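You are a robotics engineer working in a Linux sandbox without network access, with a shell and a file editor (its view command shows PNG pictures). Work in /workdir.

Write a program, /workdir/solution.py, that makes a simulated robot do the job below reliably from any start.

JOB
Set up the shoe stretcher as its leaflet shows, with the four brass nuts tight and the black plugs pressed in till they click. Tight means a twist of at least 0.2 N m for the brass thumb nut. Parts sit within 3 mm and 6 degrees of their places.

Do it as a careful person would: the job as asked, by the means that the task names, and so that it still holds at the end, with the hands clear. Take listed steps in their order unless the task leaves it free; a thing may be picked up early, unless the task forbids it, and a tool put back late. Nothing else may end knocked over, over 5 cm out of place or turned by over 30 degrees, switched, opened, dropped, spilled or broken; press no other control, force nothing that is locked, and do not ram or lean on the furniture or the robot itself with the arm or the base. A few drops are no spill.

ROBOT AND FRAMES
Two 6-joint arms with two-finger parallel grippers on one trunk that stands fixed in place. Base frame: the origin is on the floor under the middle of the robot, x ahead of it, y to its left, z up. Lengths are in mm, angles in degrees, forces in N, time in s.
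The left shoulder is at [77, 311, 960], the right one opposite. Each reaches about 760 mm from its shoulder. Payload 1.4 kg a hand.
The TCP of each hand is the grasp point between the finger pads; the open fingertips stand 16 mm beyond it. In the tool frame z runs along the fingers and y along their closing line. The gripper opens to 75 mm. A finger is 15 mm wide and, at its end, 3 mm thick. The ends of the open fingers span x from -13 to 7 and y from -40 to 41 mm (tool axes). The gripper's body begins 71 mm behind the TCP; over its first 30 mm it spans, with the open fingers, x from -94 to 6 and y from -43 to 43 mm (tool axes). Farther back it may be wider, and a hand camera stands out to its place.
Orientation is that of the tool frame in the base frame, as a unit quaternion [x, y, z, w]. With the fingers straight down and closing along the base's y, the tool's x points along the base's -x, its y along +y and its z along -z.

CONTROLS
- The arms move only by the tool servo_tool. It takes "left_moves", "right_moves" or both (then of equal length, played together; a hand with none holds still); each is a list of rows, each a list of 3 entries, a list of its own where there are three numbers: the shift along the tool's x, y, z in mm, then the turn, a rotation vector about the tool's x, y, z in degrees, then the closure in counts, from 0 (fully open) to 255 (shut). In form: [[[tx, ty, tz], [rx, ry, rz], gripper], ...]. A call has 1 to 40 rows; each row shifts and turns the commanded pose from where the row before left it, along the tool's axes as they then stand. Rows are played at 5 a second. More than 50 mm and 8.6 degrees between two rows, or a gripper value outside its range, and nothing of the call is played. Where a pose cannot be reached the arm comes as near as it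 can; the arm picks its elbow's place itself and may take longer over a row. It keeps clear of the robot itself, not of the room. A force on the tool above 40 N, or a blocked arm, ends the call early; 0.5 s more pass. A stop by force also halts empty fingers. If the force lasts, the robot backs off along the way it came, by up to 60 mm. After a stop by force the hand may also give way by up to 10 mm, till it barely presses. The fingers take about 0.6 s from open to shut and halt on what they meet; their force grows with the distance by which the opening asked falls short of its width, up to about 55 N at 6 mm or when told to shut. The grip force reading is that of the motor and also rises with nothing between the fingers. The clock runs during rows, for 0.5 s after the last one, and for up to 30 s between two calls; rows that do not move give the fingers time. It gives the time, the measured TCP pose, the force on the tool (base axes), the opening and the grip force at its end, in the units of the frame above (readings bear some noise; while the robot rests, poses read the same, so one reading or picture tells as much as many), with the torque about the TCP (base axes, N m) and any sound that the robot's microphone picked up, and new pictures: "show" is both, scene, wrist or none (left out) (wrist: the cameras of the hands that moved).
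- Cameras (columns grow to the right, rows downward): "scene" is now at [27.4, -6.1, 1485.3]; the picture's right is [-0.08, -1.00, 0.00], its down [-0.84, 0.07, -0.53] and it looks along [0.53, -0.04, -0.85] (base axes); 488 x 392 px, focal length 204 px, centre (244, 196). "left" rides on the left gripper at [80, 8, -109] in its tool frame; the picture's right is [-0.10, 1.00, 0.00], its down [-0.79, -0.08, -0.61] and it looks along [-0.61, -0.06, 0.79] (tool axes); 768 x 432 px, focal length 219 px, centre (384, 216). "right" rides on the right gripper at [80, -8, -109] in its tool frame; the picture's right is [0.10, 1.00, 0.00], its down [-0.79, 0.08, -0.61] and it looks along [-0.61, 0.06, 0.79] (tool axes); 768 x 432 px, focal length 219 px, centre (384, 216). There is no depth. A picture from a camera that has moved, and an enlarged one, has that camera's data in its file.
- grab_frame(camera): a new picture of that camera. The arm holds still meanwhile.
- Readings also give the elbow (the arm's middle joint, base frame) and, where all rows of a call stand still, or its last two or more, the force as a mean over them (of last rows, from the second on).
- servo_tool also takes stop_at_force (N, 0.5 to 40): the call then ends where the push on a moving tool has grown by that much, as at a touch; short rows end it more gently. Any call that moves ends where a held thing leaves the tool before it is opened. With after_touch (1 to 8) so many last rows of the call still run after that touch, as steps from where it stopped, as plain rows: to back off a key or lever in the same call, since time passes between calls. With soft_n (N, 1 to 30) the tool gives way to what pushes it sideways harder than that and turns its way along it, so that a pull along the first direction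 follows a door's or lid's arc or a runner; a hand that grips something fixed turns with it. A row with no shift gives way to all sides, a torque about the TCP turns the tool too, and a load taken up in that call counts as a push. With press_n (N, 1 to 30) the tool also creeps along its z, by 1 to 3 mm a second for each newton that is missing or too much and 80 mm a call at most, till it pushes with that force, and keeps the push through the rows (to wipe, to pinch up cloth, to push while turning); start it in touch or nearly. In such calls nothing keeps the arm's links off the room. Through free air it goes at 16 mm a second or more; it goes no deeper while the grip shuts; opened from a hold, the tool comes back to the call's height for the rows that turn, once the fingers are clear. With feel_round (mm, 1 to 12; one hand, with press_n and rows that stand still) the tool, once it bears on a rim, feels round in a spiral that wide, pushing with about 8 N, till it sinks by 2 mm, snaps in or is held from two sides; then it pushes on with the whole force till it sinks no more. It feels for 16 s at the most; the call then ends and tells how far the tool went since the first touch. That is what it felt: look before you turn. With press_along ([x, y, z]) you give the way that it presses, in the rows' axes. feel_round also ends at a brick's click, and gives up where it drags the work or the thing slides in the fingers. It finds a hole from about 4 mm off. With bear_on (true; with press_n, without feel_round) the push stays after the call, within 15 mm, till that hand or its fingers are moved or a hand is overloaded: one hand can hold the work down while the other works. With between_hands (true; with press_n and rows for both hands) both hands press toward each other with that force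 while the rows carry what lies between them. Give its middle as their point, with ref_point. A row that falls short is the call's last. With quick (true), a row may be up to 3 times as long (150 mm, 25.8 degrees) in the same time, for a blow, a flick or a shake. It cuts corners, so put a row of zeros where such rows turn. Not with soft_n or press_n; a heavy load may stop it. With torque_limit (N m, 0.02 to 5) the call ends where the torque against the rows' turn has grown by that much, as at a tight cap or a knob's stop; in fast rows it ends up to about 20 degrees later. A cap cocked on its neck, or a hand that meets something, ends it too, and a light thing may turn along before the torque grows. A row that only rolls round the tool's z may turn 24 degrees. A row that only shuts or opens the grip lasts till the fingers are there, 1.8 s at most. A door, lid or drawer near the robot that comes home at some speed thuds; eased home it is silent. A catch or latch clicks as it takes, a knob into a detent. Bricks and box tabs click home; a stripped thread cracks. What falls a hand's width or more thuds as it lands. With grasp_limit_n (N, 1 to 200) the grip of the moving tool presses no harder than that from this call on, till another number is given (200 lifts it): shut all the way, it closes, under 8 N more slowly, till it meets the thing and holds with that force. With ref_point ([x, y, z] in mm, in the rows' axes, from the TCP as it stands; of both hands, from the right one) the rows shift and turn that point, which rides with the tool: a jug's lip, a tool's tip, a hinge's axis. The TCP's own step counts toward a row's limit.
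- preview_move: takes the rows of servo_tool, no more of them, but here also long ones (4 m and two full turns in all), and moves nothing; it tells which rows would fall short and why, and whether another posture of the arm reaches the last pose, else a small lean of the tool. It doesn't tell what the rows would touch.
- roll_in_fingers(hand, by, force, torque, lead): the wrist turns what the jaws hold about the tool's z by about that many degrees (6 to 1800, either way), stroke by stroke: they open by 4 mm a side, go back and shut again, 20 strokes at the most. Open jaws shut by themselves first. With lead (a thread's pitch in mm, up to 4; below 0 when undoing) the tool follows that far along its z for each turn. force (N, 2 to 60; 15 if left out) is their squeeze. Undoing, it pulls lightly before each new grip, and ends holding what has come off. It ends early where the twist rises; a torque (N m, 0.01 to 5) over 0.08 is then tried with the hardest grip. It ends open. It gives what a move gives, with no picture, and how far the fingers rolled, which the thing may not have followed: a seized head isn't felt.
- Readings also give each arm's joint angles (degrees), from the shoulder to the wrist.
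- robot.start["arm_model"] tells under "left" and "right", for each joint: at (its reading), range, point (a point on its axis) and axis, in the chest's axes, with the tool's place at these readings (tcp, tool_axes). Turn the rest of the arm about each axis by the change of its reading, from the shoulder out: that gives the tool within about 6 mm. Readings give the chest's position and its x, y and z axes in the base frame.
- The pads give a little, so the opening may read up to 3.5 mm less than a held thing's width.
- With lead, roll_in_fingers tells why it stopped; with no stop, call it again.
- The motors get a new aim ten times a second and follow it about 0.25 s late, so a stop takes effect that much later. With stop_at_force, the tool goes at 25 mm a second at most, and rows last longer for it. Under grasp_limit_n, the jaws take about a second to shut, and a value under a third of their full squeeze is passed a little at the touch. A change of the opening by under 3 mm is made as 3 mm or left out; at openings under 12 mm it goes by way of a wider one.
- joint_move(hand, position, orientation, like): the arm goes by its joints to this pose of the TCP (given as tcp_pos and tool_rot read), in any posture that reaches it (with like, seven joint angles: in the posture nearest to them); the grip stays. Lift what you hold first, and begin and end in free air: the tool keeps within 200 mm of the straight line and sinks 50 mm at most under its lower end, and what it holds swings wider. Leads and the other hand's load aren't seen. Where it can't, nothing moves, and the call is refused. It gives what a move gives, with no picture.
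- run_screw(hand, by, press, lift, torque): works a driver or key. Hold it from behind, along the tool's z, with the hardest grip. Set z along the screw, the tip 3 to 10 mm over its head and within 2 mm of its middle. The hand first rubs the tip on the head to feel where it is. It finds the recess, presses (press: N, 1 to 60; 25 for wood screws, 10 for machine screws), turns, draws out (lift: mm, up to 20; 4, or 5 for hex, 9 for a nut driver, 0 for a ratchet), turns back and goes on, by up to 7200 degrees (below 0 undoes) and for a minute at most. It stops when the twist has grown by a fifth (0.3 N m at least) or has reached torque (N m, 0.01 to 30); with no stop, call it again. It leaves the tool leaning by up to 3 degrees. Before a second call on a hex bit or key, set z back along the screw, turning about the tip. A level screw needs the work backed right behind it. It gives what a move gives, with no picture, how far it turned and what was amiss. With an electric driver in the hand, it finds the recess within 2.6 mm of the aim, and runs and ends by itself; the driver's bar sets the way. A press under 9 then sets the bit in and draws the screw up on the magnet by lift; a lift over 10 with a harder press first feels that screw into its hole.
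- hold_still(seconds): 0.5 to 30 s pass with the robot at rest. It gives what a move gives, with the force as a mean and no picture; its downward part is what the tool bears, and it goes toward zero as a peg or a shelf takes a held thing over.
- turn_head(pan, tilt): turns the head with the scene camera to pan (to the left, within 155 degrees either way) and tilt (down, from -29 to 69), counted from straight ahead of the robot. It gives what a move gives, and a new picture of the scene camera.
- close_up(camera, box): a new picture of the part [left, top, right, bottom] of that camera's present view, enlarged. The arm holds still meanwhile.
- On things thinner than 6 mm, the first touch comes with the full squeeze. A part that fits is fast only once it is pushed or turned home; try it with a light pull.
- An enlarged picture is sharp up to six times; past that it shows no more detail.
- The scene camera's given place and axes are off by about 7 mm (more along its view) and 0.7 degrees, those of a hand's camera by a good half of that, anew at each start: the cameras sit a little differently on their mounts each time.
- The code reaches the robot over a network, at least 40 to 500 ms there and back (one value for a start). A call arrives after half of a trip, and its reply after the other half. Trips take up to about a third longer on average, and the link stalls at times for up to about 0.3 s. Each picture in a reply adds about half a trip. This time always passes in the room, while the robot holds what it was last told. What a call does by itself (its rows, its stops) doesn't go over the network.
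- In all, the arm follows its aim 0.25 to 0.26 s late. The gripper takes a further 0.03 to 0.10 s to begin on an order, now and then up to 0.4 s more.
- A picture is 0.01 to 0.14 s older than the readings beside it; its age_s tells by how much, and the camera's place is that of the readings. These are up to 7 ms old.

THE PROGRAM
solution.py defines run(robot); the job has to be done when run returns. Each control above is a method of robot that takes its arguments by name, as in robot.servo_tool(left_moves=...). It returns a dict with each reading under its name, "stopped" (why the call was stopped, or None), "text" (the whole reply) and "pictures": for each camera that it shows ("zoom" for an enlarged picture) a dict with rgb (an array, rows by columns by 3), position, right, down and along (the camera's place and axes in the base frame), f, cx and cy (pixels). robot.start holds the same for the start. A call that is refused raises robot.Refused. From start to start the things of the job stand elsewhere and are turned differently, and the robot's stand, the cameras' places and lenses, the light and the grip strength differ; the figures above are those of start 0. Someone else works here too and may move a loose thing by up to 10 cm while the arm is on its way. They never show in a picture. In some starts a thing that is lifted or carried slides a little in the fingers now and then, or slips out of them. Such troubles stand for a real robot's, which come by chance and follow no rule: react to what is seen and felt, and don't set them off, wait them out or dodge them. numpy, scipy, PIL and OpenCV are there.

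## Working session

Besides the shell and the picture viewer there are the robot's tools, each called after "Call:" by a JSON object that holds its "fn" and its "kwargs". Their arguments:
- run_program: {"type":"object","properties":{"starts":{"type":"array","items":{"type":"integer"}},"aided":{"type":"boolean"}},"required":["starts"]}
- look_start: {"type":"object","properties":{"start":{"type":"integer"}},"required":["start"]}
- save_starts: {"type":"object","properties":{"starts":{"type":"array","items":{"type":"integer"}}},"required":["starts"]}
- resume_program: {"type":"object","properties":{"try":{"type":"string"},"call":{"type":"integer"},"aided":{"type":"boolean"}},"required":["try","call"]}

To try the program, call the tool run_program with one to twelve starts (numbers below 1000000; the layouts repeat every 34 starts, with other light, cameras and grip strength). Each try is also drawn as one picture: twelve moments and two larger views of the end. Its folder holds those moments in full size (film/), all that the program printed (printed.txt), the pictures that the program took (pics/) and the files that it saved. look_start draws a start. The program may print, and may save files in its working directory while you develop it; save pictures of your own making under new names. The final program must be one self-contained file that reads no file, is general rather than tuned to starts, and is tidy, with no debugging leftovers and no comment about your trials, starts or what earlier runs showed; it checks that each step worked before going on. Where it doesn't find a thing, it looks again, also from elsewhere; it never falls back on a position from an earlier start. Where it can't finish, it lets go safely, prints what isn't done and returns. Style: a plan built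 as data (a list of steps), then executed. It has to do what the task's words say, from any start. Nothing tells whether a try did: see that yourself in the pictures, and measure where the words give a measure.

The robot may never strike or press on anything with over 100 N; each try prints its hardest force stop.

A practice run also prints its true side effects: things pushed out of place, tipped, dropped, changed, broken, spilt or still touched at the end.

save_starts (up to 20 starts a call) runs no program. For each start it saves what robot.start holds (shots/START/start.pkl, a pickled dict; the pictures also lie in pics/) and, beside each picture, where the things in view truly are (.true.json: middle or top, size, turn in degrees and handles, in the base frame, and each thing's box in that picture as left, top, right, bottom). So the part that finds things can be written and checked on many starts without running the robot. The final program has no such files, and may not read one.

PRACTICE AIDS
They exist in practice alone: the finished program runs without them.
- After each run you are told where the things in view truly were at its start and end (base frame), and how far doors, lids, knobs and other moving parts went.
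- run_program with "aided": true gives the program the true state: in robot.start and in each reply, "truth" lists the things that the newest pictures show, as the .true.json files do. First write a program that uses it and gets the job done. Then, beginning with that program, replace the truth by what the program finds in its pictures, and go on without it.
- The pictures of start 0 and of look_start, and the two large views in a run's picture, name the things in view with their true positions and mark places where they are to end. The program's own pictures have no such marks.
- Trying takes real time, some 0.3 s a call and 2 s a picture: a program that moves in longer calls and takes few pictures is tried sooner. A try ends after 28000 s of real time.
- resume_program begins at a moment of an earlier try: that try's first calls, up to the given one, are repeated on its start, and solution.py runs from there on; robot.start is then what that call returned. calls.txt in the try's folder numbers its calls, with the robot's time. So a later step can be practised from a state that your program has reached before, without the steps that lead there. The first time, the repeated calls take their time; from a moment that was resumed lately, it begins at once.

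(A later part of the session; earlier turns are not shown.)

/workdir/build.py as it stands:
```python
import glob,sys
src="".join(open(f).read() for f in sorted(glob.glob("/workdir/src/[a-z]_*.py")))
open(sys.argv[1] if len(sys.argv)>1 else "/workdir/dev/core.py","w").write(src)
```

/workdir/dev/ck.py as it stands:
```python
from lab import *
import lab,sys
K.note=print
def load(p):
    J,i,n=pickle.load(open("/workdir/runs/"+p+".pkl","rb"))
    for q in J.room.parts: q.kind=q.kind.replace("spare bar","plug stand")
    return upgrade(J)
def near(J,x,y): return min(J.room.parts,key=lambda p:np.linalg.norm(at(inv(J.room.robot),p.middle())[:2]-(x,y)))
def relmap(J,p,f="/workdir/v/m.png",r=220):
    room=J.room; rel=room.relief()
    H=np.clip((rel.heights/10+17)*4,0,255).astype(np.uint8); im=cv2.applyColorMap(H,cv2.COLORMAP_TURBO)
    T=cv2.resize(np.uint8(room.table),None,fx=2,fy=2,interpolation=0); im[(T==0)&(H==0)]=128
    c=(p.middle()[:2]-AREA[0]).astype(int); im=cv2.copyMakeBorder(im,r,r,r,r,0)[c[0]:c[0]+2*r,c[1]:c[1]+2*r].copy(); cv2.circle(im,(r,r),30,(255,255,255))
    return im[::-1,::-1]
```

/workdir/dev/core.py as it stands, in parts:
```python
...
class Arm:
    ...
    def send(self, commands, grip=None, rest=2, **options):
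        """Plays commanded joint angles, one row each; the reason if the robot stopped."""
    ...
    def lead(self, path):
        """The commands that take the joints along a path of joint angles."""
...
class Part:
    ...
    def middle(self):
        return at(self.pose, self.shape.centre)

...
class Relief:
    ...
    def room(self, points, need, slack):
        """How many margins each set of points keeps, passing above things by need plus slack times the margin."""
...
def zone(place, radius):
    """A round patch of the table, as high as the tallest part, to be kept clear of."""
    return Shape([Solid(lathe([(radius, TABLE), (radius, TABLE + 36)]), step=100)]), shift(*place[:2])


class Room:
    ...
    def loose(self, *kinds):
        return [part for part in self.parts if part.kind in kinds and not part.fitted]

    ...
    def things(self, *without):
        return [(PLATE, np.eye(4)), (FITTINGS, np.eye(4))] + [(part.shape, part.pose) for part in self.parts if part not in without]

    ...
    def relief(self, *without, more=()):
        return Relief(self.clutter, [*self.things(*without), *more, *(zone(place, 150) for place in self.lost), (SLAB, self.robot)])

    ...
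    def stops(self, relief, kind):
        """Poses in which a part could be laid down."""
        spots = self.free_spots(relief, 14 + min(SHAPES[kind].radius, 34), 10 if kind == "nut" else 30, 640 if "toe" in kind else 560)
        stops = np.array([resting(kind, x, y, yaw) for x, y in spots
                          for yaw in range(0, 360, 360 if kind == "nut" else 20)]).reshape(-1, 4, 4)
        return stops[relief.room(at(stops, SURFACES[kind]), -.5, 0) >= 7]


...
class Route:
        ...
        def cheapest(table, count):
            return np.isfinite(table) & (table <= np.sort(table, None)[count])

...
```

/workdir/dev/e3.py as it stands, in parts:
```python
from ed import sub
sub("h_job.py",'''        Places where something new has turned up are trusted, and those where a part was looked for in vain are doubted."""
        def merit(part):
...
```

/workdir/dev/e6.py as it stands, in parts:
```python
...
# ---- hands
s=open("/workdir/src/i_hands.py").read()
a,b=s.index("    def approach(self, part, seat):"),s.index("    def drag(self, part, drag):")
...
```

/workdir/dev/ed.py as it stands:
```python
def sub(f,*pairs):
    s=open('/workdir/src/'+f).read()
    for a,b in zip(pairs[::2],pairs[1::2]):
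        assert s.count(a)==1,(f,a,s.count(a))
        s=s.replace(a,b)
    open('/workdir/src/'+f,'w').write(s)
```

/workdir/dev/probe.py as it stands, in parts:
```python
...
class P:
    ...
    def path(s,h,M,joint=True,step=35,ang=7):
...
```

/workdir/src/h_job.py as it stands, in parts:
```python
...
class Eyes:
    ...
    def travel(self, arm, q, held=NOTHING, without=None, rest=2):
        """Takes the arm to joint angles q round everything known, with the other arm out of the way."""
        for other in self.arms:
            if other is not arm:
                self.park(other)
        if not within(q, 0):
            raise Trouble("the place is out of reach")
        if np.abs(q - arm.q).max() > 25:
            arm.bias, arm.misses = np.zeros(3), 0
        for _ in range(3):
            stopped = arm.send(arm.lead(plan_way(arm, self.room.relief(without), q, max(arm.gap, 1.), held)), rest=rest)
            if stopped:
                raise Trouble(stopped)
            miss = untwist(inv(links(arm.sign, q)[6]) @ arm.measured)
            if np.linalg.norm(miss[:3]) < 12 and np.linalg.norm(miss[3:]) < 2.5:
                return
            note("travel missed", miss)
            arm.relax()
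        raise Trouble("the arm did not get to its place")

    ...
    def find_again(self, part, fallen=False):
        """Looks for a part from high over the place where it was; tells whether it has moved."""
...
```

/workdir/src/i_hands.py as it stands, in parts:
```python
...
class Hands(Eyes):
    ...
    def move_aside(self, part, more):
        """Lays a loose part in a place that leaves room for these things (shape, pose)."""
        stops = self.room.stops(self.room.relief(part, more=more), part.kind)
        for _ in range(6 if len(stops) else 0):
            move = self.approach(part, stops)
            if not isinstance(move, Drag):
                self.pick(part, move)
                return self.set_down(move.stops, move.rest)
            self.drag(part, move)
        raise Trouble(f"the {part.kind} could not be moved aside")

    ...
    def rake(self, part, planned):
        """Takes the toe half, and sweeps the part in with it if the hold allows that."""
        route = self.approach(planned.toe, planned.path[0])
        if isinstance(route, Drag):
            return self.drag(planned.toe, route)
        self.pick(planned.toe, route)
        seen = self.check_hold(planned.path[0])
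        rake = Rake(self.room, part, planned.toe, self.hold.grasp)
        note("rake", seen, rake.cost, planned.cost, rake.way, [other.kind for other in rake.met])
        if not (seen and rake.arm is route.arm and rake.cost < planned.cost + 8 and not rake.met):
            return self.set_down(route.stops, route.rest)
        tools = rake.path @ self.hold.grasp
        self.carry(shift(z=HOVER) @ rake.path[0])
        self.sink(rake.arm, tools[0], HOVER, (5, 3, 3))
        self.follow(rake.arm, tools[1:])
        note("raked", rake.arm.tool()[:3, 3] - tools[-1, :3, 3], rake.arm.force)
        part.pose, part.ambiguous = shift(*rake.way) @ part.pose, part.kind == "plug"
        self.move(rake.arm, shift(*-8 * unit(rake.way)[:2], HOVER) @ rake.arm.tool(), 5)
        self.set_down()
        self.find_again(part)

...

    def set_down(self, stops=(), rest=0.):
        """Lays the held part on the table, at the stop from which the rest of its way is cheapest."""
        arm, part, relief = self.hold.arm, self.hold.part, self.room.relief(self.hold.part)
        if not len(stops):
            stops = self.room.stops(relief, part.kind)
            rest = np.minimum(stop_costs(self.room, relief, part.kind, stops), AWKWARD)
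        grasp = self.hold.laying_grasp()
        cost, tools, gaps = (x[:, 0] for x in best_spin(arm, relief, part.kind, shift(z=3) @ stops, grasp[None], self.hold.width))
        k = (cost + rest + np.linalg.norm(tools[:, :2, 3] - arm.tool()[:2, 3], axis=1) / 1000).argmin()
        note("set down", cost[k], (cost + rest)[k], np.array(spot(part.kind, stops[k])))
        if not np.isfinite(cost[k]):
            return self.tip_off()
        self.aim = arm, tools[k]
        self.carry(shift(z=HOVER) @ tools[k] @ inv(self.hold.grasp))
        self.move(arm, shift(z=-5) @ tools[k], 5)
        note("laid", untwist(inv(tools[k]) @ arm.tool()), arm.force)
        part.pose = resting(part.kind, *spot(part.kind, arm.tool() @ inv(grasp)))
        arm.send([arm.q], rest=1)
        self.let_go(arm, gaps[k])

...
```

```bash
cd /workdir && grep -v -E " (plate|sink|peck|down|rival|touched) " runs/079_start103/notes.txt | awk '/STEP 4/{exit} 1' | cut -c1-170; echo; grep -v -E " (plate|sink|peck|down|rival|touched) " runs/080_start93/notes.txt | awk '/STEP 4/{exit} 1' | cut -c1-170
```

```text
53 loose wedge 0.95 1.00 5.24 0.00 [-1.7 -0.3  0.7]
53 route right outer toe right 5.43 None False
56 loose right outer toe 1.00 1.00 4.49 0.00 [ 1.4 -1.3  0.1]
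56 route right outer toe right 5.43 None False
61 gripped 41.60 45.96
64 laid [ 0.9  2.5  4.6 -0.4 -0.1  0.2] [ 0.8 -1.1  4.1]
67 route instep block right 19.72 [-25.   0.   0.] None
70 loose instep block 0.92 1.00 5.11 0.00 [ 0.8 -2.6 -0.4]
70 route instep block right 19.49 [-183.5   49.2    0. ] None
74 drag from [-0.7 -0.3 -4.3] [-12.1  -1.    4.9]
76 dragged [-183.    47.4   -0.4] [ 4.7 -0.9 -1.2]
77 route instep block right 7.94 None True
80 loose instep block 0.87 1.00 4.56 0.00 [ 4.  -0.6  2.1]
80 route instep block right 7.94 None True
85 gripped 57.00 58.40
87 travel missed [14.4  1.8  3.1  0.3  2.  -0.7]
90 laid [ 3.2  1.7  3.1  0.   0.3 -0.1] [-0.9 -0.2  2.5]
93 route right inner toe right 16.15 None True
96 loose right inner toe 0.95 0.73 2.56 0.00 [-0.2  0.5 -0.6]
96 route right inner toe right 16.31 None True
102 gripped 40.60 41.47
104 held right inner toe 0.95 0.84 [ 0.1 -0.1 -0.7  0.  -0.6  0.3]
104 held right inner toe 0.95 0.84 [ 0.1 -0.1 -0.7  0.  -0.6  0.3]
104 held right inner toe 0.95 0.84 [ 0.1 -0.1 -0.7 -0.  -0.5  0.3]
104 rake True inf 6.90 [0. 0. 0.] []
105    ! servo_tool stopped in row 10 (right hand): the held thing left the tool; the commanded pose is now the measured one
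107 TROUBLE rake in what lies out of reach stopped in row 10 (right hand): the held thing left the tool; the commanded pose is now the measured one
123 newcomers lost [  96.8 -198.4]
125 loose wedge 0.94 1.00 5.79 0.00 [ 3.2 -2.7 -0.6]
125 route right inner toe right 24.75 None True
125 in the way []
128 loose right inner toe 1.00 0.98 2.19 0.00 [-0.5 -1.5 -0.2]
128 route right inner toe right 24.75 None True
128 in the way []
133 gripped 31.00 39.34
135 held right inner toe 0.81 0.81 [-0.6 -1.1 -2.7  1.1  0.4 -0.9]
135 held right inner toe 0.84 0.84 [-1.  -1.2 -2.3 -1.  -0.2 -1.9]
135 held right inner toe 0.99 0.99 [ 0.2 -0.7 -3.9 -4.   0.5 -3.2]
135 rake True 5.63 8.50 [ -59.5 -113.9    0. ] []
136 travel missed [14.7 -3.3  3.6  0.4  1.9 -0.6]
138 travel missed [12.6 -3.3  1.3  0.3  1.7 -0.6]
140 travel missed [13.1 -1.9  2.3  0.3  1.9 -0.8]
141 TROUBLE rake in what lies out of reach the arm did not get to its place
143 laid [ 1.8  2.5  3.  -0.1 -0.3 -0.3] [-0.3  0.1  3.4]
148 loose wedge 0.93 1.00 5.56 0.00 [-3.6  1.5  0.3]
148 route right inner toe right 14.30 None True
151 loose right inner toe 0.99 0.93 4.26 0.00 [-1.6  4.   1.7]
151 route right inner toe right 14.30 None True
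156 gripped 41.00 41.47
158 held right inner toe 0.93 0.93 [-0.4 -0.   0.7  0.8  0.1  0. ]
158 held right inner toe 0.93 0.94 [-0.4 -0.   0.8  0.8  0.1  0. ]
158 held right inner toe 0.94 0.96 [-0.5 -0.   0.8  0.8  0.1  0. ]
158 rake True inf 6.49 [0. 0. 0.] []
160 laid [-0.1  1.5  3.6 -0.4  0.2  0.1] [-0.8 -0.5  2.6]
163 route right inner toe right 12.65 None True
166 loose right inner toe 0.90 0.58 2.03 0.00 [-0.9 -1.5 -0.5]
166 route right inner toe right 11.25 None True
171 gripped 32.20 39.34
173 held right inner toe 0.99 0.99 [-2.5  0.1 -1.4 -0.9 -0.2 -1.4]
173 held right inner toe 0.99 0.99 [-2.5  0.1 -1.5 -0.9 -0.2 -1.3]
173 held right inner toe 0.99 0.99 [-2.5 -0.1 -1.7 -1.3 -0.6 -0.8]
173 rake True 7.00 6.49 [ -56.3 -115.8    0. ] []
174 travel missed [12.9 -1.5  1.4  0.2  2.  -0.5]
176 travel missed [11.8 -1.6  1.6  0.2  1.6 -0.9]
181 raked [ 4.4 11.2 -3.8] [-5.2 -1.   1.2]
184 laid [ 2.   2.6  3.1 -0.3  0.2  0.4] [-0.3 -0.2  3.1]
189 loose wedge 0.20 0.15 1.17 0.00 [7.6 5.8 1.6]
190 round [(1.98, 0, array([13. , 15.1,  0. ])), (0.74, 0, array([ 51.8, -41.4,   0. ]))]
191 loose wedge 0.93 1.00 6.09 0.00 [ 1.2  0.  -0.5]
193 loose plug 0.89 0.89 4.70 0.00 [-1.5 -3.3  0.5]
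193 route heel block right 4.10 None False
196 loose heel block 0.99 1.00 6.12 0.00 [ 1.3 -2.6 -0.1]
196 route heel block right 4.10 None False
201 gripped 58.20 60.09
204 laid [ 3.7 -3.9  1.6  0.5  0.6  0.3] [ 0.6 -1.8  4.2]
207 route wedge right 10.65 None False
210 loose wedge 1.00 1.00 4.15 0.00 [-0.4 -0.2  0.1]
210 route wedge right 10.65 None False
219 gripped 45.60 47.51
222 laid [-0.4 -2.7  2.3  0.1 -0.9 -0.4] [-0.8  0.9  6.2]
225 route right outer toe right 16.58 None True
228 loose right outer toe 0.96 1.00 4.85 0.00 [-4.7 -0.6 -7.5]
228 route right outer toe right 16.58 None True
233 gripped 41.20 42.52
235 held right outer toe 0.95 1.00 [ 1.3  0.3  0.3 -0.7  0.1  0.2]
235 held right outer toe 0.95 1.00 [ 1.3  0.3  0.3 -0.7  0.1  0.3]
235 held right outer toe 0.95 1.00 [ 1.3  0.3  0.2 -0.9  0.1  0.2]
235 rake True inf 7.57 [0. 0. 0.] []
236 travel missed [-3.9 -8.4  7.8  1.5 -1.2  0.2]
239 laid [ 0.4 -2.3  2.9  0.5  0.1 -0. ] [-1.7  0.5  3.2]
242 route right outer toe right 10.70 None True
245 loose right outer toe 1.00 1.00 2.20 0.00 [-1.1 -0.8 -2.7]
245 route right outer toe right 10.70 None True
250 gripped 36.20 42.12
252 held right outer toe 0.91 0.91 [-1.5 -1.2  0.7  0.1  0.2 -1.4]
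252 held right outer toe 0.91 0.91 [-1.5 -1.2  0.7  0.1  0.2 -1.4]
252 held right outer toe 0.92 0.92 [-1.6 -1.3  0.8 -0.1  0.2 -1.3]
252 rake True 7.89 7.57 [-95.7 203.    0. ] []
257 raked [ 2.4 -6.9 -0.6] [11.  -1.7 -4.4]
259 travel missed [15.1  6.   3.7 -0.3  1.3  1.5]
262 laid [5.1 0.1 0.1 0.1 0.3 0.5] [-7.9  0.6  3. ]
267 loose plug 0.00 0.00 0.00 0.00 [-0.  0.  0.]
268 round []
268 TROUBLE rake in what lies out of reach the plug is not seen where it was
283 newcomers lost [ 172.3 -205.6]

62 loose wedge 0.91 1.00 4.30 0.00 [-0.9  0.6 -0.1]
62 route instep block left 1.69 None True
65 loose instep block 1.00 1.00 6.45 0.00 [-0.1 -0.5  0.1]
65 route instep block left 1.69 None True
73 gripped 57.00 58.40
76 laid [ 2.4 -0.6  2.   0.  -0.   0.5] [-0.4 -0.8  3.7]
79 route left outer toe left 13.69 None True
82 loose left outer toe 1.00 1.00 4.16 0.00 [-1.4 -0.1 -0.2]
82 route left outer toe left 13.69 None True
87 gripped 41.10 42.52
89 held left outer toe 0.99 0.98 [ 1.2  0.4  1.3  0.1 -0.3 -0.3]
89 held left outer toe 0.97 0.98 [ 1.2  0.4  1.3  0.1 -0.3 -0.3]
89 held left outer toe 0.97 0.98 [ 1.2  0.4  1.3  0.1 -0.3 -0.3]
89 rake True inf 18.72 [0. 0. 0.] []
90    ! servo_tool stopped in row 11 (left hand): the held thing left the tool; the commanded pose is now the measured one
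92 TROUBLE rake in what lies out of reach stopped in row 11 (left hand): the held thing left the tool; the commanded pose is now the measured one
104 newcomers [ 267.  -225.3] lost [ 56.4 314.2]
106 loose wedge 0.87 1.00 5.09 0.00 [-1.3 -0.2 -0. ]
106 route left outer toe left 9.20 None True
109 loose left outer toe 0.00 0.00 0.00 0.00 [0. 0. 0.]
111 loose left outer toe 0.00 0.00 0.00 0.00 [ 0. -0.  0.]
112 round [(1.99, 0, array([64.9, 23.9,  0. ])), (0.57, 0, array([   1.7, -101.3,   29.7]))]
113 loose left outer toe 1.00 1.00 4.66 0.00 [ 0.3  0.2 -0. ]
113 route left outer toe left 11.93 None False
116 loose left outer toe 1.00 1.00 3.62 0.00 [-1.8 -0.  -0.2]
116 route left outer toe left 11.68 None False
125 gripped 41.40 45.96
127 held left outer toe 0.30 0.30 [ 1.2  0.   1.4 -0.4  0.3 -0.1]
127 held left outer toe 0.75 0.75 [ 2.5  1.5  0.2  3.1 -0.1  5.6]
127 held left outer toe 0.75 0.75 [ 2.8  1.5 -0.3  4.   0.1  5.4]
127 rake True inf 23.56 [0. 0. 0.] []
129 laid [ 4.   3.   2.  -0.3  0.7  0. ] [-0.9  0.4  4. ]
132 route left outer toe left 6.04 None True
135 loose left outer toe 1.00 1.00 2.11 0.00 [1.1 0.7 1.7]
135 route left outer toe left 6.04 None True
140 gripped 39.00 43.20
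142 held left outer toe 0.92 0.92 [-1.1  1.1 -0.6 -0.1 -0.5  0.6]
142 held left outer toe 0.94 0.94 [-1.1  1.1 -0.6 -0.2 -0.5  0.6]
142 held left outer toe 0.94 0.94 [-1.2  1.2 -0.8 -0.1 -0.8  0.3]
142 rake True 23.79 23.56 [-11.4 -43.5   0. ] []
143 travel missed [15.8 -5.1  4.6  0.5  2.1 -0.8]
149 raked [-0.7 10.1 -2.1] [-12.7  -2.8   2.1]
152 laid [ 1.8  0.7  3.   0.1 -0.1 -0.1] [0.1 0.6 3.4]
157 loose wedge 0.60 0.97 3.03 0.00 [ 3.  13.3 -7.6]
158 round [(1.62, 0, array([ 1.6, 14.4,  0. ])), (0.97, 0, array([-93.9,  31.3,   0. ])), (0.87, 0, array([-56.7, -72. ,   0. ]))]
159 loose wedge 0.91 1.00 4.65 0.00 [ 1.1 -0.7  0.1]
```

```bash
cd /workdir && grep -E "set down" runs/079_start103/notes.txt | head -12; grep -E "^(25[2-9]|26[0-9]) " runs/079_start103/notes.txt | grep -v held; ls runs/079_start103/ runs/079_start103/film; sed -n 198,225p runs/079_start103/calls.txt | cut -c1-200
```

```text
62 set down 1.69 4.89 [-164. -172.  140.]
86 set down 6.39 7.09 [ -86.  194. -140.]
104 set down 0.60 13.50 [  96. -198.   20.]
141 set down 1.45 1.73 [  12. -222.   60.]
158 set down 0.27 14.02 [  12. -222.   60.]
182 set down 1.44 1.78 [  12. -222.   80.]
202 set down 0.28 0.48 [ -70. -260.  180.]
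220 set down 1.45 4.65 [-172. -382.   40.]
235 set down 1.49 16.37 [  52. -300.   60.]
258 set down 1.70 2.73 [  98. -226.   60.]
252 rake True 7.89 7.57 [-95.7 203.    0. ] []
255 sink [-1.   2.7 -1.6] [0. 0. 0.]
257 raked [ 2.4 -6.9 -0.6] [11.  -1.7 -4.4]
258 set down 1.70 2.73 [  98. -226.   60.]
259 travel missed [15.1  6.   3.7 -0.3  1.3  1.5]
262 laid [5.1 0.1 0.1 0.1 0.3 0.5] [-7.9  0.6  3. ]
267 rival [0.]
267 loose plug 0.00 0.00 0.00 0.00 [-0.  0.  0.]
268 round []
268 TROUBLE rake in what lies out of reach the plug is not seen where it was
runs/079_start103/:
calls.txt
ck
film
film.png
log.pkl
notes.txt
ov
pics
printed.txt
solution.py

runs/079_start103/film:
00_0s.png
01_53s.png
02_77s.png
03_126s.png
04_189s.png
05_244s.png
06_325s.png
07_409s.png
08_567s.png
09_743s.png
10_831s.png
11_951s.png
198 475.8 s servo_tool
199 477.7 s servo_tool
200 481.5 s servo_tool
201 483.3 s servo_tool
202 485.4 s servo_tool
203 490.5 s servo_tool
204 493.3 s servo_tool
205 494.3 s servo_tool
206 495.8 s servo_tool
207 498.2 s servo_tool
208 507.2 s servo_tool
209 510.9 s servo_tool
210 511.0 s close_up
211 514.2 s servo_tool
212 516.0 s servo_tool
213 517.8 s servo_tool
214 519.2 s servo_tool
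215 521.4 s servo_tool
216 522.8 s servo_tool
217 524.7 s servo_tool
218 528.3 s servo_tool
219 530.0 s servo_tool
220 532.2 s servo_tool
221 537.7 s servo_tool
222 540.5 s servo_tool
223 541.4 s servo_tool
224 543.0 s servo_tool
225 545.4 s servo_tool
```

```bash
cd /workdir/dev && cat > t.py <<'E'
from ck import *
L=pickle.load(open("/workdir/runs/079_start103/log.pkl","rb"))
J=load("079_start103/ck/s4")
R=J.room.robot
for l in L:
    if 252<=l["n"]<=268 and "right_tcp_pos" in l: print(l["n"],l["call"],len(l["kw"].get("right_moves",[])),np.array(l["right_tcp_pos"]),at(R,np.array(l["right_tcp_pos"])),np.array(l["right_force"]),l.get("heard"))
p=J.room.loose("plug"); print([q.middle() for q in p])
E
python3 t.py; cd ..; ls runs/079_start103/pics | grep -E "^(25|26)"; ls runs/079_start103/ov | grep -E "^0(25|26)"
```

```text
253 servo_tool 15 [ 702.  -422.5  780.7] [ 184.8 -443.8   23.7] [-7.9  1.6  1.4] None
254 servo_tool 4 [ 705.3 -424.5  785.4] [ 188.2 -445.8   28.4] [ 1.9 -0.9 -4. ] None
255 servo_tool 10 [ 705.7 -424.5  747.6] [ 188.6 -445.8   -9.4] [-8.8  3.7  1.5] None
256 servo_tool 40 [ 706.8 -350.2  747.8] [ 189.3 -371.5   -9.2] [-2.9 -1.   1.7] None
257 servo_tool 26 [ 668.  -270.1  753.1] [ 150.1 -291.6   -3.9] [12.2 -2.6 -4.2] None
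258 servo_tool 11 [ 667.4 -280.2  786.6] [ 149.6 -301.7   29.6] [-1.3  0.5 -2.6] None
259 servo_tool 9 [ 599.4 -234.2  783.5] [  81.4 -256.    26.5] [ 0.5  0.  -4.5] None
260 joint_move 0 [ 598.8 -234.9  783.3] [  80.8 -256.7   26.3] [-1.4 -0.6 -0.4] None
261 servo_tool 6 [ 603.4 -234.2  792.2] [  85.4 -256.    35.2] [-2.  -0.3 -3.8] None
262 servo_tool 11 [ 607.  -232.6  753.3] [  89.  -254.4   -3.7] [-7.6  0.2  2.4] None
263 servo_tool 2 [ 606.9 -233.1  753.3] [  88.9 -254.9   -3.7] [-2.2  0.3  0.1] None
264 servo_tool 4 [ 606.8 -233.1  753.3] [  88.8 -254.9   -3.7] [-0.8 -0.2 -0.3] None
265 servo_tool 9 [ 607.4 -235.7  793.6] [  89.4 -257.5   36.6] [ 1.1  0.9 -4.4] None
266 servo_tool 17 [ 629.5 -174.4  835.9] [ 111.2 -196.1   78.9] [10.2  1.5 -1.3] None
[array([-182.2,  118.7,   -8. ]), array([163.3, 330.4,  -8. ]), array([-121.7, -302.6,   -8. ]), array([ 130.8, -258.1,   -8. ])]
268_zoom.json
268_zoom.png
0252.jpg
0267.jpg
```

```bash
cd /workdir && python3 - <<'E'
import sys,re; sys.path.insert(0,"dev")
from ed import sub
sub("i_hands.py","def set_down(self, stops=(), rest=0.):","def set_down(self, stops=(), rest=0., more=()):",
'''        """Lays the held part on the table, at the stop from which the rest of its way is cheapest."""''','''        """Lays the held part at the stop from which the rest of its way is cheapest, or else anywhere clear of more things."""''',
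"            stops = self.room.stops(relief, part.kind)\n            rest = np.min","            stops = self.room.stops(self.room.relief(part, more=more), part.kind)\n            rest = np.min",
'''        self.set_down()
        self.find_again(part)''','''        self.set_down(more=[zone(part.middle(), 90)])
        self.find_again(part)''')
sub("h_job.py",'''        for _ in range(3):
            stopped = arm.send(arm.lead(plan_way''','''        for leeway in (1, 1.5, 2):
            stopped = arm.send(arm.lead(plan_way''',"if np.linalg.norm(miss[:3]) < 12 and np.linalg.norm(miss[3:]) < 2.5:","if np.linalg.norm(miss[:3]) < 12 * leeway and np.linalg.norm(miss[3:]) < 2.5 * leeway:")
E
python3 build.py; cat src/a_geometry.py src/c_vision.py
```

```text
from collections import namedtuple
from itertools import product

import cv2
import numpy as np
from scipy import ndimage, stats
from scipy.spatial import ConvexHull
from scipy.spatial.transform import Rotation

# ---------------------------------------------------------------- geometry
# Poses are 4 x 4 matrices (or stacks of them); mm and degrees throughout.

DOWN = np.array([0, 0, -1.])


def unit(v):
    return v / np.maximum(np.linalg.norm(v, axis=-1, keepdims=True), 1e-12)


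def ramp(x, zero, one):
    return np.clip((x - zero) / (one - zero), 0, 1)


def wrap(angle):
    return (angle + 180) % 360 - 180


def shift(x=0., y=0., z=0.):
    pose = np.zeros(np.broadcast(x, y, z).shape + (4, 4)) + np.eye(4)
    pose[..., 0, 3], pose[..., 1, 3], pose[..., 2, 3] = x, y, z
    return pose


def turn(axis, angle):
    i, j = {"x": (1, 2), "y": (2, 0), "z": (0, 1)}[axis]
    c, s = np.cos(np.radians(angle)), np.sin(np.radians(angle))
    pose = np.zeros(np.shape(angle) + (4, 4)) + np.eye(4)
    pose[..., i, i], pose[..., i, j], pose[..., j, i], pose[..., j, j] = c, -s, s, c
    return pose


def frame(axes, origin):
    pose = np.zeros(np.shape(axes)[:-2] + (4, 4)) + np.eye(4)
    pose[..., :3, :3], pose[..., :3, 3] = axes, origin
    return pose


def inv(pose):
    axes = np.swapaxes(pose[..., :3, :3], -1, -2)
    return frame(axes, -(axes @ pose[..., :3, 3:])[..., 0])


def at(pose, points):
    return np.asarray(points, float) @ np.swapaxes(pose[..., :3, :3], -1, -2) + (
        pose[:3, 3] if pose.ndim == 2 else pose[..., None, :3, 3])


def twist(six):
    """The pose with this shift and rotation vector."""
    six = np.asarray(six, float)
    axes = Rotation.from_rotvec(six[..., 3:].reshape(-1, 3), degrees=True).as_matrix()
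    return frame(axes.reshape(six.shape[:-1] + (3, 3)), six[..., :3])


def untwist(pose):
    vector = Rotation.from_matrix(pose[..., :3, :3].reshape(-1, 3, 3)).as_rotvec(degrees=True)
    return np.concatenate([pose[..., :3, 3], vector.reshape(pose.shape[:-2] + (3,))], -1)


def spread(*deviations):
    return np.diag(np.square(np.array(deviations, float)))


def carried(covariance, pose):
    """The covariance of a small twist of a frame, as felt by a frame at pose in it."""
    axes, (x, y, z) = pose[:3, :3].T, np.radians(pose[:3, 3])
    lever = np.array([[0, z, -y], [-z, 0, x], [y, -x, 0]])
    carry = np.block([[axes, axes @ lever], [np.zeros((3, 3)), axes]])
    return carry @ covariance @ carry.T


def heading(pose):
    return np.degrees(np.arctan2(pose[..., 1, 0], pose[..., 0, 0]))


def lean(pose):
    return np.degrees(np.arccos(np.clip(pose[..., 2, 2], -1, 1)))


def circle(radius, z, x=0., y=0., n=24):
    a = np.arange(n) * 2 * np.pi / n
    return np.c_[x + radius * np.cos(a), y + radius * np.sin(a), np.full(n, float(z))]


def lathe(profile, x=0., y=0., n=24):
    return np.vstack([circle(radius, z, x, y, n) for radius, z in profile])


def box(xs, ys, zs):
    return np.array([(x, y, z) for x in xs for y in ys for z in zs], float)


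def ball(radius, centre, n=30):
    z, around = np.linspace(-1, 1, n), np.arange(n) * 2.4
    return centre + radius * np.c_[np.sqrt(1 - z * z) * np.cos(around), np.sqrt(1 - z * z) * np.sin(around), z]


class Solid:
    """A convex piece, with points sampled along its edges."""

    def __init__(self, points, stuff=None, step=2.):
        hull = ConvexHull(points)
        self.stuff, self.points = stuff, hull.points[hull.vertices]
        self.planes = hull.equations[np.unique(hull.equations.round(4), axis=0, return_index=True)[1]]
        self.centre = (self.points.min(0) + self.points.max(0)) / 2
        self.radius = np.linalg.norm(self.points - self.centre, axis=1).max()
        face, k = np.nonzero(hull.neighbors > np.arange(len(hull.neighbors))[:, None])
        one, two = hull.equations[face, :3], hull.equations[hull.neighbors[face, k], :3]
        a, b = (hull.points[hull.simplices[face, (k + i) % 3]] for i in (1, 2))
        length = np.linalg.norm(b - a, axis=1)
        count = np.ceil(length / step).astype(int) * ((one * two).sum(1) < 1 - 1e-7)
        edge = np.repeat(np.arange(len(a)), count)
        part = (np.arange(len(edge)) - np.repeat(np.cumsum(count) - count, count) + .5) / count[edge]
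        self.samples = a[edge] + part[:, None] * (b - a)[edge]
        self.along, self.length = unit(b - a)[edge], length[edge] / count[edge]
        self.one, self.two = one[edge], two[edge]

    def outline(self, eye):
        """Points, directions, outward directions and lengths of the outline as seen from eye."""
        ray = eye - self.samples
        k = ((self.one * ray).sum(1) > 0) != ((self.two * ray).sum(1) > 0)
        return self.samples[k], self.along[k], (self.one + self.two)[k], self.length[k]

    def chords(self, points, direction):
        """How far a line through each point runs within the piece."""
        rate = self.planes[:, :3] @ direction + 1e-9
        t = -(points @ self.planes[:, :3].T + self.planes[:, 3]) / rate
        return t[..., rate > 0].min(-1) - t[..., rate < 0].max(-1)

    def hides(self, eye, points, grow):
        ray = points - eye
        t = np.clip(((self.centre - eye) * ray).sum(1) / (ray * ray).sum(1), 0, 1)
        near = np.linalg.norm(eye + t[:, None] * ray - self.centre, axis=1) < self.radius + grow
        if near.any():
            rate = ray[near] @ self.planes[:, :3].T
            rate[np.abs(rate) < 1e-9] = 1e-9
            t = (grow - self.planes[:, :3] @ eye - self.planes[:, 3]) / rate
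            near[near] = np.where(rate < 0, t, 0).max(1) < np.minimum(np.where(rate > 0, t, 1).min(1), 1)
        return near


class Shape:
    """Convex pieces, and holes (x, y, radius) in a top face of height top(x); the wide ones go right through."""

    def __init__(self, solids, holes=(), top=None):
        self.solids, self.holes = solids, np.array(holes, float).reshape(-1, 3)
        self.points = np.vstack([solid.points for solid in solids])
        self.centre = (self.points.min(0) + self.points.max(0)) / 2
        self.radius = np.linalg.norm(self.points - self.centre, axis=1).max()
        self.top, self.mouths = top, []
        for x, y, radius in holes:
            for up in (1, 0) if radius > 4 else (1,):
                rim, out = circle(radius, 0, x, y, 16), circle(1, 0, n=16)
                rim[:, 2] = up * top(rim[:, 0])
                out[:, 2] = up * top(rim[:, 0] + out[:, 0]) - rim[:, 2]
                along = unit(np.roll(rim, -1, 0) - np.roll(rim, 1, 0))
                self.mouths.append((2 * up - 1, (rim, along, out, np.full(16, radius * np.pi / 8))))

    def rims(self, eye):
        """Points, directions, outward directions and lengths of each hole's rim that faces eye."""
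        return [rim for facing, rim in self.mouths if facing * unit(eye - rim[0][0])[2] > .25]


# ---------------------------------------------------------------- vision


class View:
    """A picture with its lens, white-balanced."""

    def __init__(self, picture, white=None):
        raw = np.asarray(picture["rgb"])
        self.f, self.centre = picture["f"], np.array([picture["cx"], picture["cy"]]) - .5
        self.size = np.array(raw.shape[1::-1])
        self.white = white_of(raw) if white is None else white
        self.rgb = cv2.GaussianBlur(raw.astype(np.float32), (0, 0), .7) / np.float32(self.white)
        u, _, v = np.linalg.svd(np.array([picture["right"], picture["down"], picture["along"]]).T)
        self.given = frame(u @ v, picture["position"])

    def pixels(self, points):
        return self.f * points[..., :2] / np.maximum(points[..., 2:], 1e-3) + self.centre

    def shows(self, points, margin=4):
        pixels = self.pixels(points)
        return (points[..., 2] > 10) & (pixels > margin).all(-1) & (pixels < self.size - 1 - margin).all(-1)

    def sample(self, pixels):
        pixels = pixels.astype(np.float32)
        return cv2.remap(self.rgb, pixels[..., 0], pixels[..., 1], cv2.INTER_LINEAR, borderMode=cv2.BORDER_REPLICATE)


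def white_of(rgb):
    colours = cv2.blur(rgb, (3, 3))[::3, ::3].reshape(-1, 3).astype(float)
    colours = colours[colours.max(1) < 250]
    colours = colours[colours.min(1) >= np.percentile(colours.min(1), 85)]
    return np.median(colours / colours.mean(1, keepdims=True), 0)


def tones(rgb):
    """Hue and saturation."""
    total = rgb.sum(-1) + 12
    a, b = (rgb[..., 0] - rgb[..., 1]) / total, (rgb[..., 1] - rgb[..., 2]) / total
    return np.degrees(np.arctan2(b, a)), np.hypot(a, b)


# Bands of hue with soft ends, and the saturations from which each begins to count and counts in full.
HUES = {"red": [(-45, -25, 12, 22, .04, .11)], "wood": [(24, 36, 62, 70, .04, .10)],
        "brown": [(4, 12, 34, 46, .03, .08)], "blue": [(-165, -150, -105, -90, .06, .16)],
        "brass": [(45, 60, 95, 110, .15, .25), (72, 82, 102, 115, .06, .11)]}


def likeness(stuff, rgb):
    hue, saturation = tones(rgb)
    if stuff in HUES:
        return np.max([np.minimum(ramp(hue, a, b), ramp(hue, d, c)) * ramp(saturation, pale, full)
                       for a, b, c, d, pale, full in HUES[stuff]], 0)
    if stuff == "steel":
        return ramp(saturation, .17, .06)
    return -1.6 * np.log(rgb.max(-1) + 8)


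def find_edges(view, stuff, pixels, normals, reach):
    """How far along its normal each point has an edge with stuff on the inner side, and how clearly."""
    w = 3
    steps = np.arange(-reach - w, reach + w + 1.)
    rgb = view.sample(pixels[:, None] + steps[:, None] * normals[:, None])
    change = np.linalg.norm(rgb[:, w + 1:1 - w] - rgb[:, w - 1:-w - 1], axis=-1)
    contrast = change / (rgb[:, w:-w].mean(-1) + 30)
    if stuff == "grey":
        clear = ramp(contrast, 0, .3)
    elif stuff == "brass":
        clear = 1.2 * np.sqrt(contrast)
    else:
        sums = np.cumsum(np.pad(likeness(stuff, rgb), ((0, 0), (1, 0))), 1)
        k = np.arange(w, len(steps) - w)
        clear = np.minimum((sums[:, k] - sums[:, k - w] - sums[:, k + w + 1] + sums[:, k + 1]) / w, 1)
    steps, rows = steps[w:-w], np.arange(len(pixels))
    k = (clear * (1 - .4 * (steps / reach) ** 2)).argmax(1)
    strength = ramp(clear[rows, k], .2, .6)
    k = np.clip((change * (np.abs(steps - steps[k][:, None]) <= 1)).argmax(1), 1, len(steps) - 2)
    a, b, c = change[rows, k - 1], change[rows, k], change[rows, k + 1]
    return steps[k] + np.clip(.5 * (a - c) / np.minimum(a - 2 * b + c, -1e-3), -.6, .6), strength


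def visible_edges(view, shape, pose, cover):
    """The shape's outline and hole rims that the view should show, by stuff; cover: (shape, pose) in the way."""
    eye = inv(pose)[:3, 3]
    groups = [(solid.stuff, solid.outline(eye)) for solid in shape.solids]
    groups += [("hole", rim) for rim in shape.rims(eye)]
    stuffs = np.concatenate([np.full(len(group[0]), stuff, "U5") for stuff, group in groups])
    owner = np.concatenate([np.full(len(group[0]), i) for i, (_, group) in enumerate(groups)])
    points, along, out, length = (np.concatenate(column) for column in zip(*(group for _, group in groups)))
    keep = view.shows(at(pose, points))
    keep &= (stuffs != "steel") | (out[:, 2] > -.5)
    for i, solid in enumerate(shape.solids if len(shape.solids) > 1 else ()):
        test = keep & (owner != i) & (stuffs != "hole")
        keep[test] = ~solid.hides(eye, points[test], .4)
        if solid.stuff == "black":
            keep[test & keep] = ~solid.hides(eye, eye + 2 * (points[test & keep] - eye), .4)
    for other, other_pose in cover:
        into = inv(other_pose) @ pose
        for solid in other.solids:
            keep[keep] = ~solid.hides(at(into, eye), at(into, points[keep]), 1.)
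    return stuffs[keep], points[keep], along[keep], out[keep], length[keep]


class Fit:
    """A pose of a shape in a camera: what the picture tells of it, and how much of the outline bears it out."""

    def __init__(self, pose, told=np.zeros((6, 6)), share=0., length=0., holes=0.):
        self.pose, self.told, self.share, self.length, self.holes = pose, told, share, length, holes


def track(view, shape, guess, doubt, cover=(), widths=(6, 3, 1.5, 1)):
    """Fits the shape's pose in the camera to the picture's edges, searching within widths (mm) in turn."""
    pose, prior, fit = guess, np.linalg.inv(doubt), Fit(guess)
    for width in widths:
        stuffs, points, along, out, length = visible_edges(view, shape, pose, cover)
        if len(points) < 6:
            return Fit(pose)
        seen = at(pose, points)
        normals = np.cross(seen, along @ pose[:3, :3].T)
        normals = unit(normals[:, :2] * np.sign((normals * (out @ pose[:3, :3].T)).sum(1))[:, None])
        pixels, scale = view.pixels(seen), view.f / seen[:, 2]
        strength = np.zeros(len(points))
        for stuff in np.unique(stuffs):
            k = stuffs == stuff
            reach = min(width, 4 if stuff == "hole" else 8 if stuff == "steel" else width) * np.median(scale[k])
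            cue = "brass" if shape is SHAPES["nut"] else stuff
            offset, strength[k] = find_edges(view, cue, pixels[k], normals[k], int(np.clip(reach, 2, 60)))
            pixels[k] += offset[:, None] * normals[k]
        strength *= (stuffs != "steel") | (width <= 8)
        length = length * np.linalg.norm(np.cross(unit(seen), along @ pose[:3, :3].T), axis=1)
        noise = np.hypot(.35, scale * max(.2, width / 5))
        weight = strength * length / np.where(stuffs == "red", 12, np.where(np.isin(stuffs, ("hole", "steel")), 3, 6))
        for _ in range(4):
            seen = at(pose, points)
            miss = ((pixels - view.pixels(seen)) * normals).sum(1)
            pull = np.c_[normals, -(normals * seen[:, :2]).sum(1) / seen[:, 2]] * view.f / seen[:, 2:] @ pose[:3, :3]
            slope = np.c_[pull, np.radians(np.cross(points, pull))]
            trust = weight / noise ** 2 / (1 + (miss / noise / 2) ** 2) ** 2
            told = slope.T @ (trust[:, None] * slope)
            pose = pose @ twist(np.linalg.solve(told + prior, slope.T @ (trust * miss) - prior @ untwist(inv(guess) @ pose)))
        agree = length * (strength > .3) * (np.abs(miss) < .6 + np.where(stuffs == "brass", .9, .5) * scale)
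        rims = np.isin(stuffs, ("hole", "steel"))
        share = agree.sum() / length.sum()
        fit = Fit(pose, told, share, agree.sum(), agree[rims].sum() / length[rims].sum() if rims.any() else share)
    return fit
```

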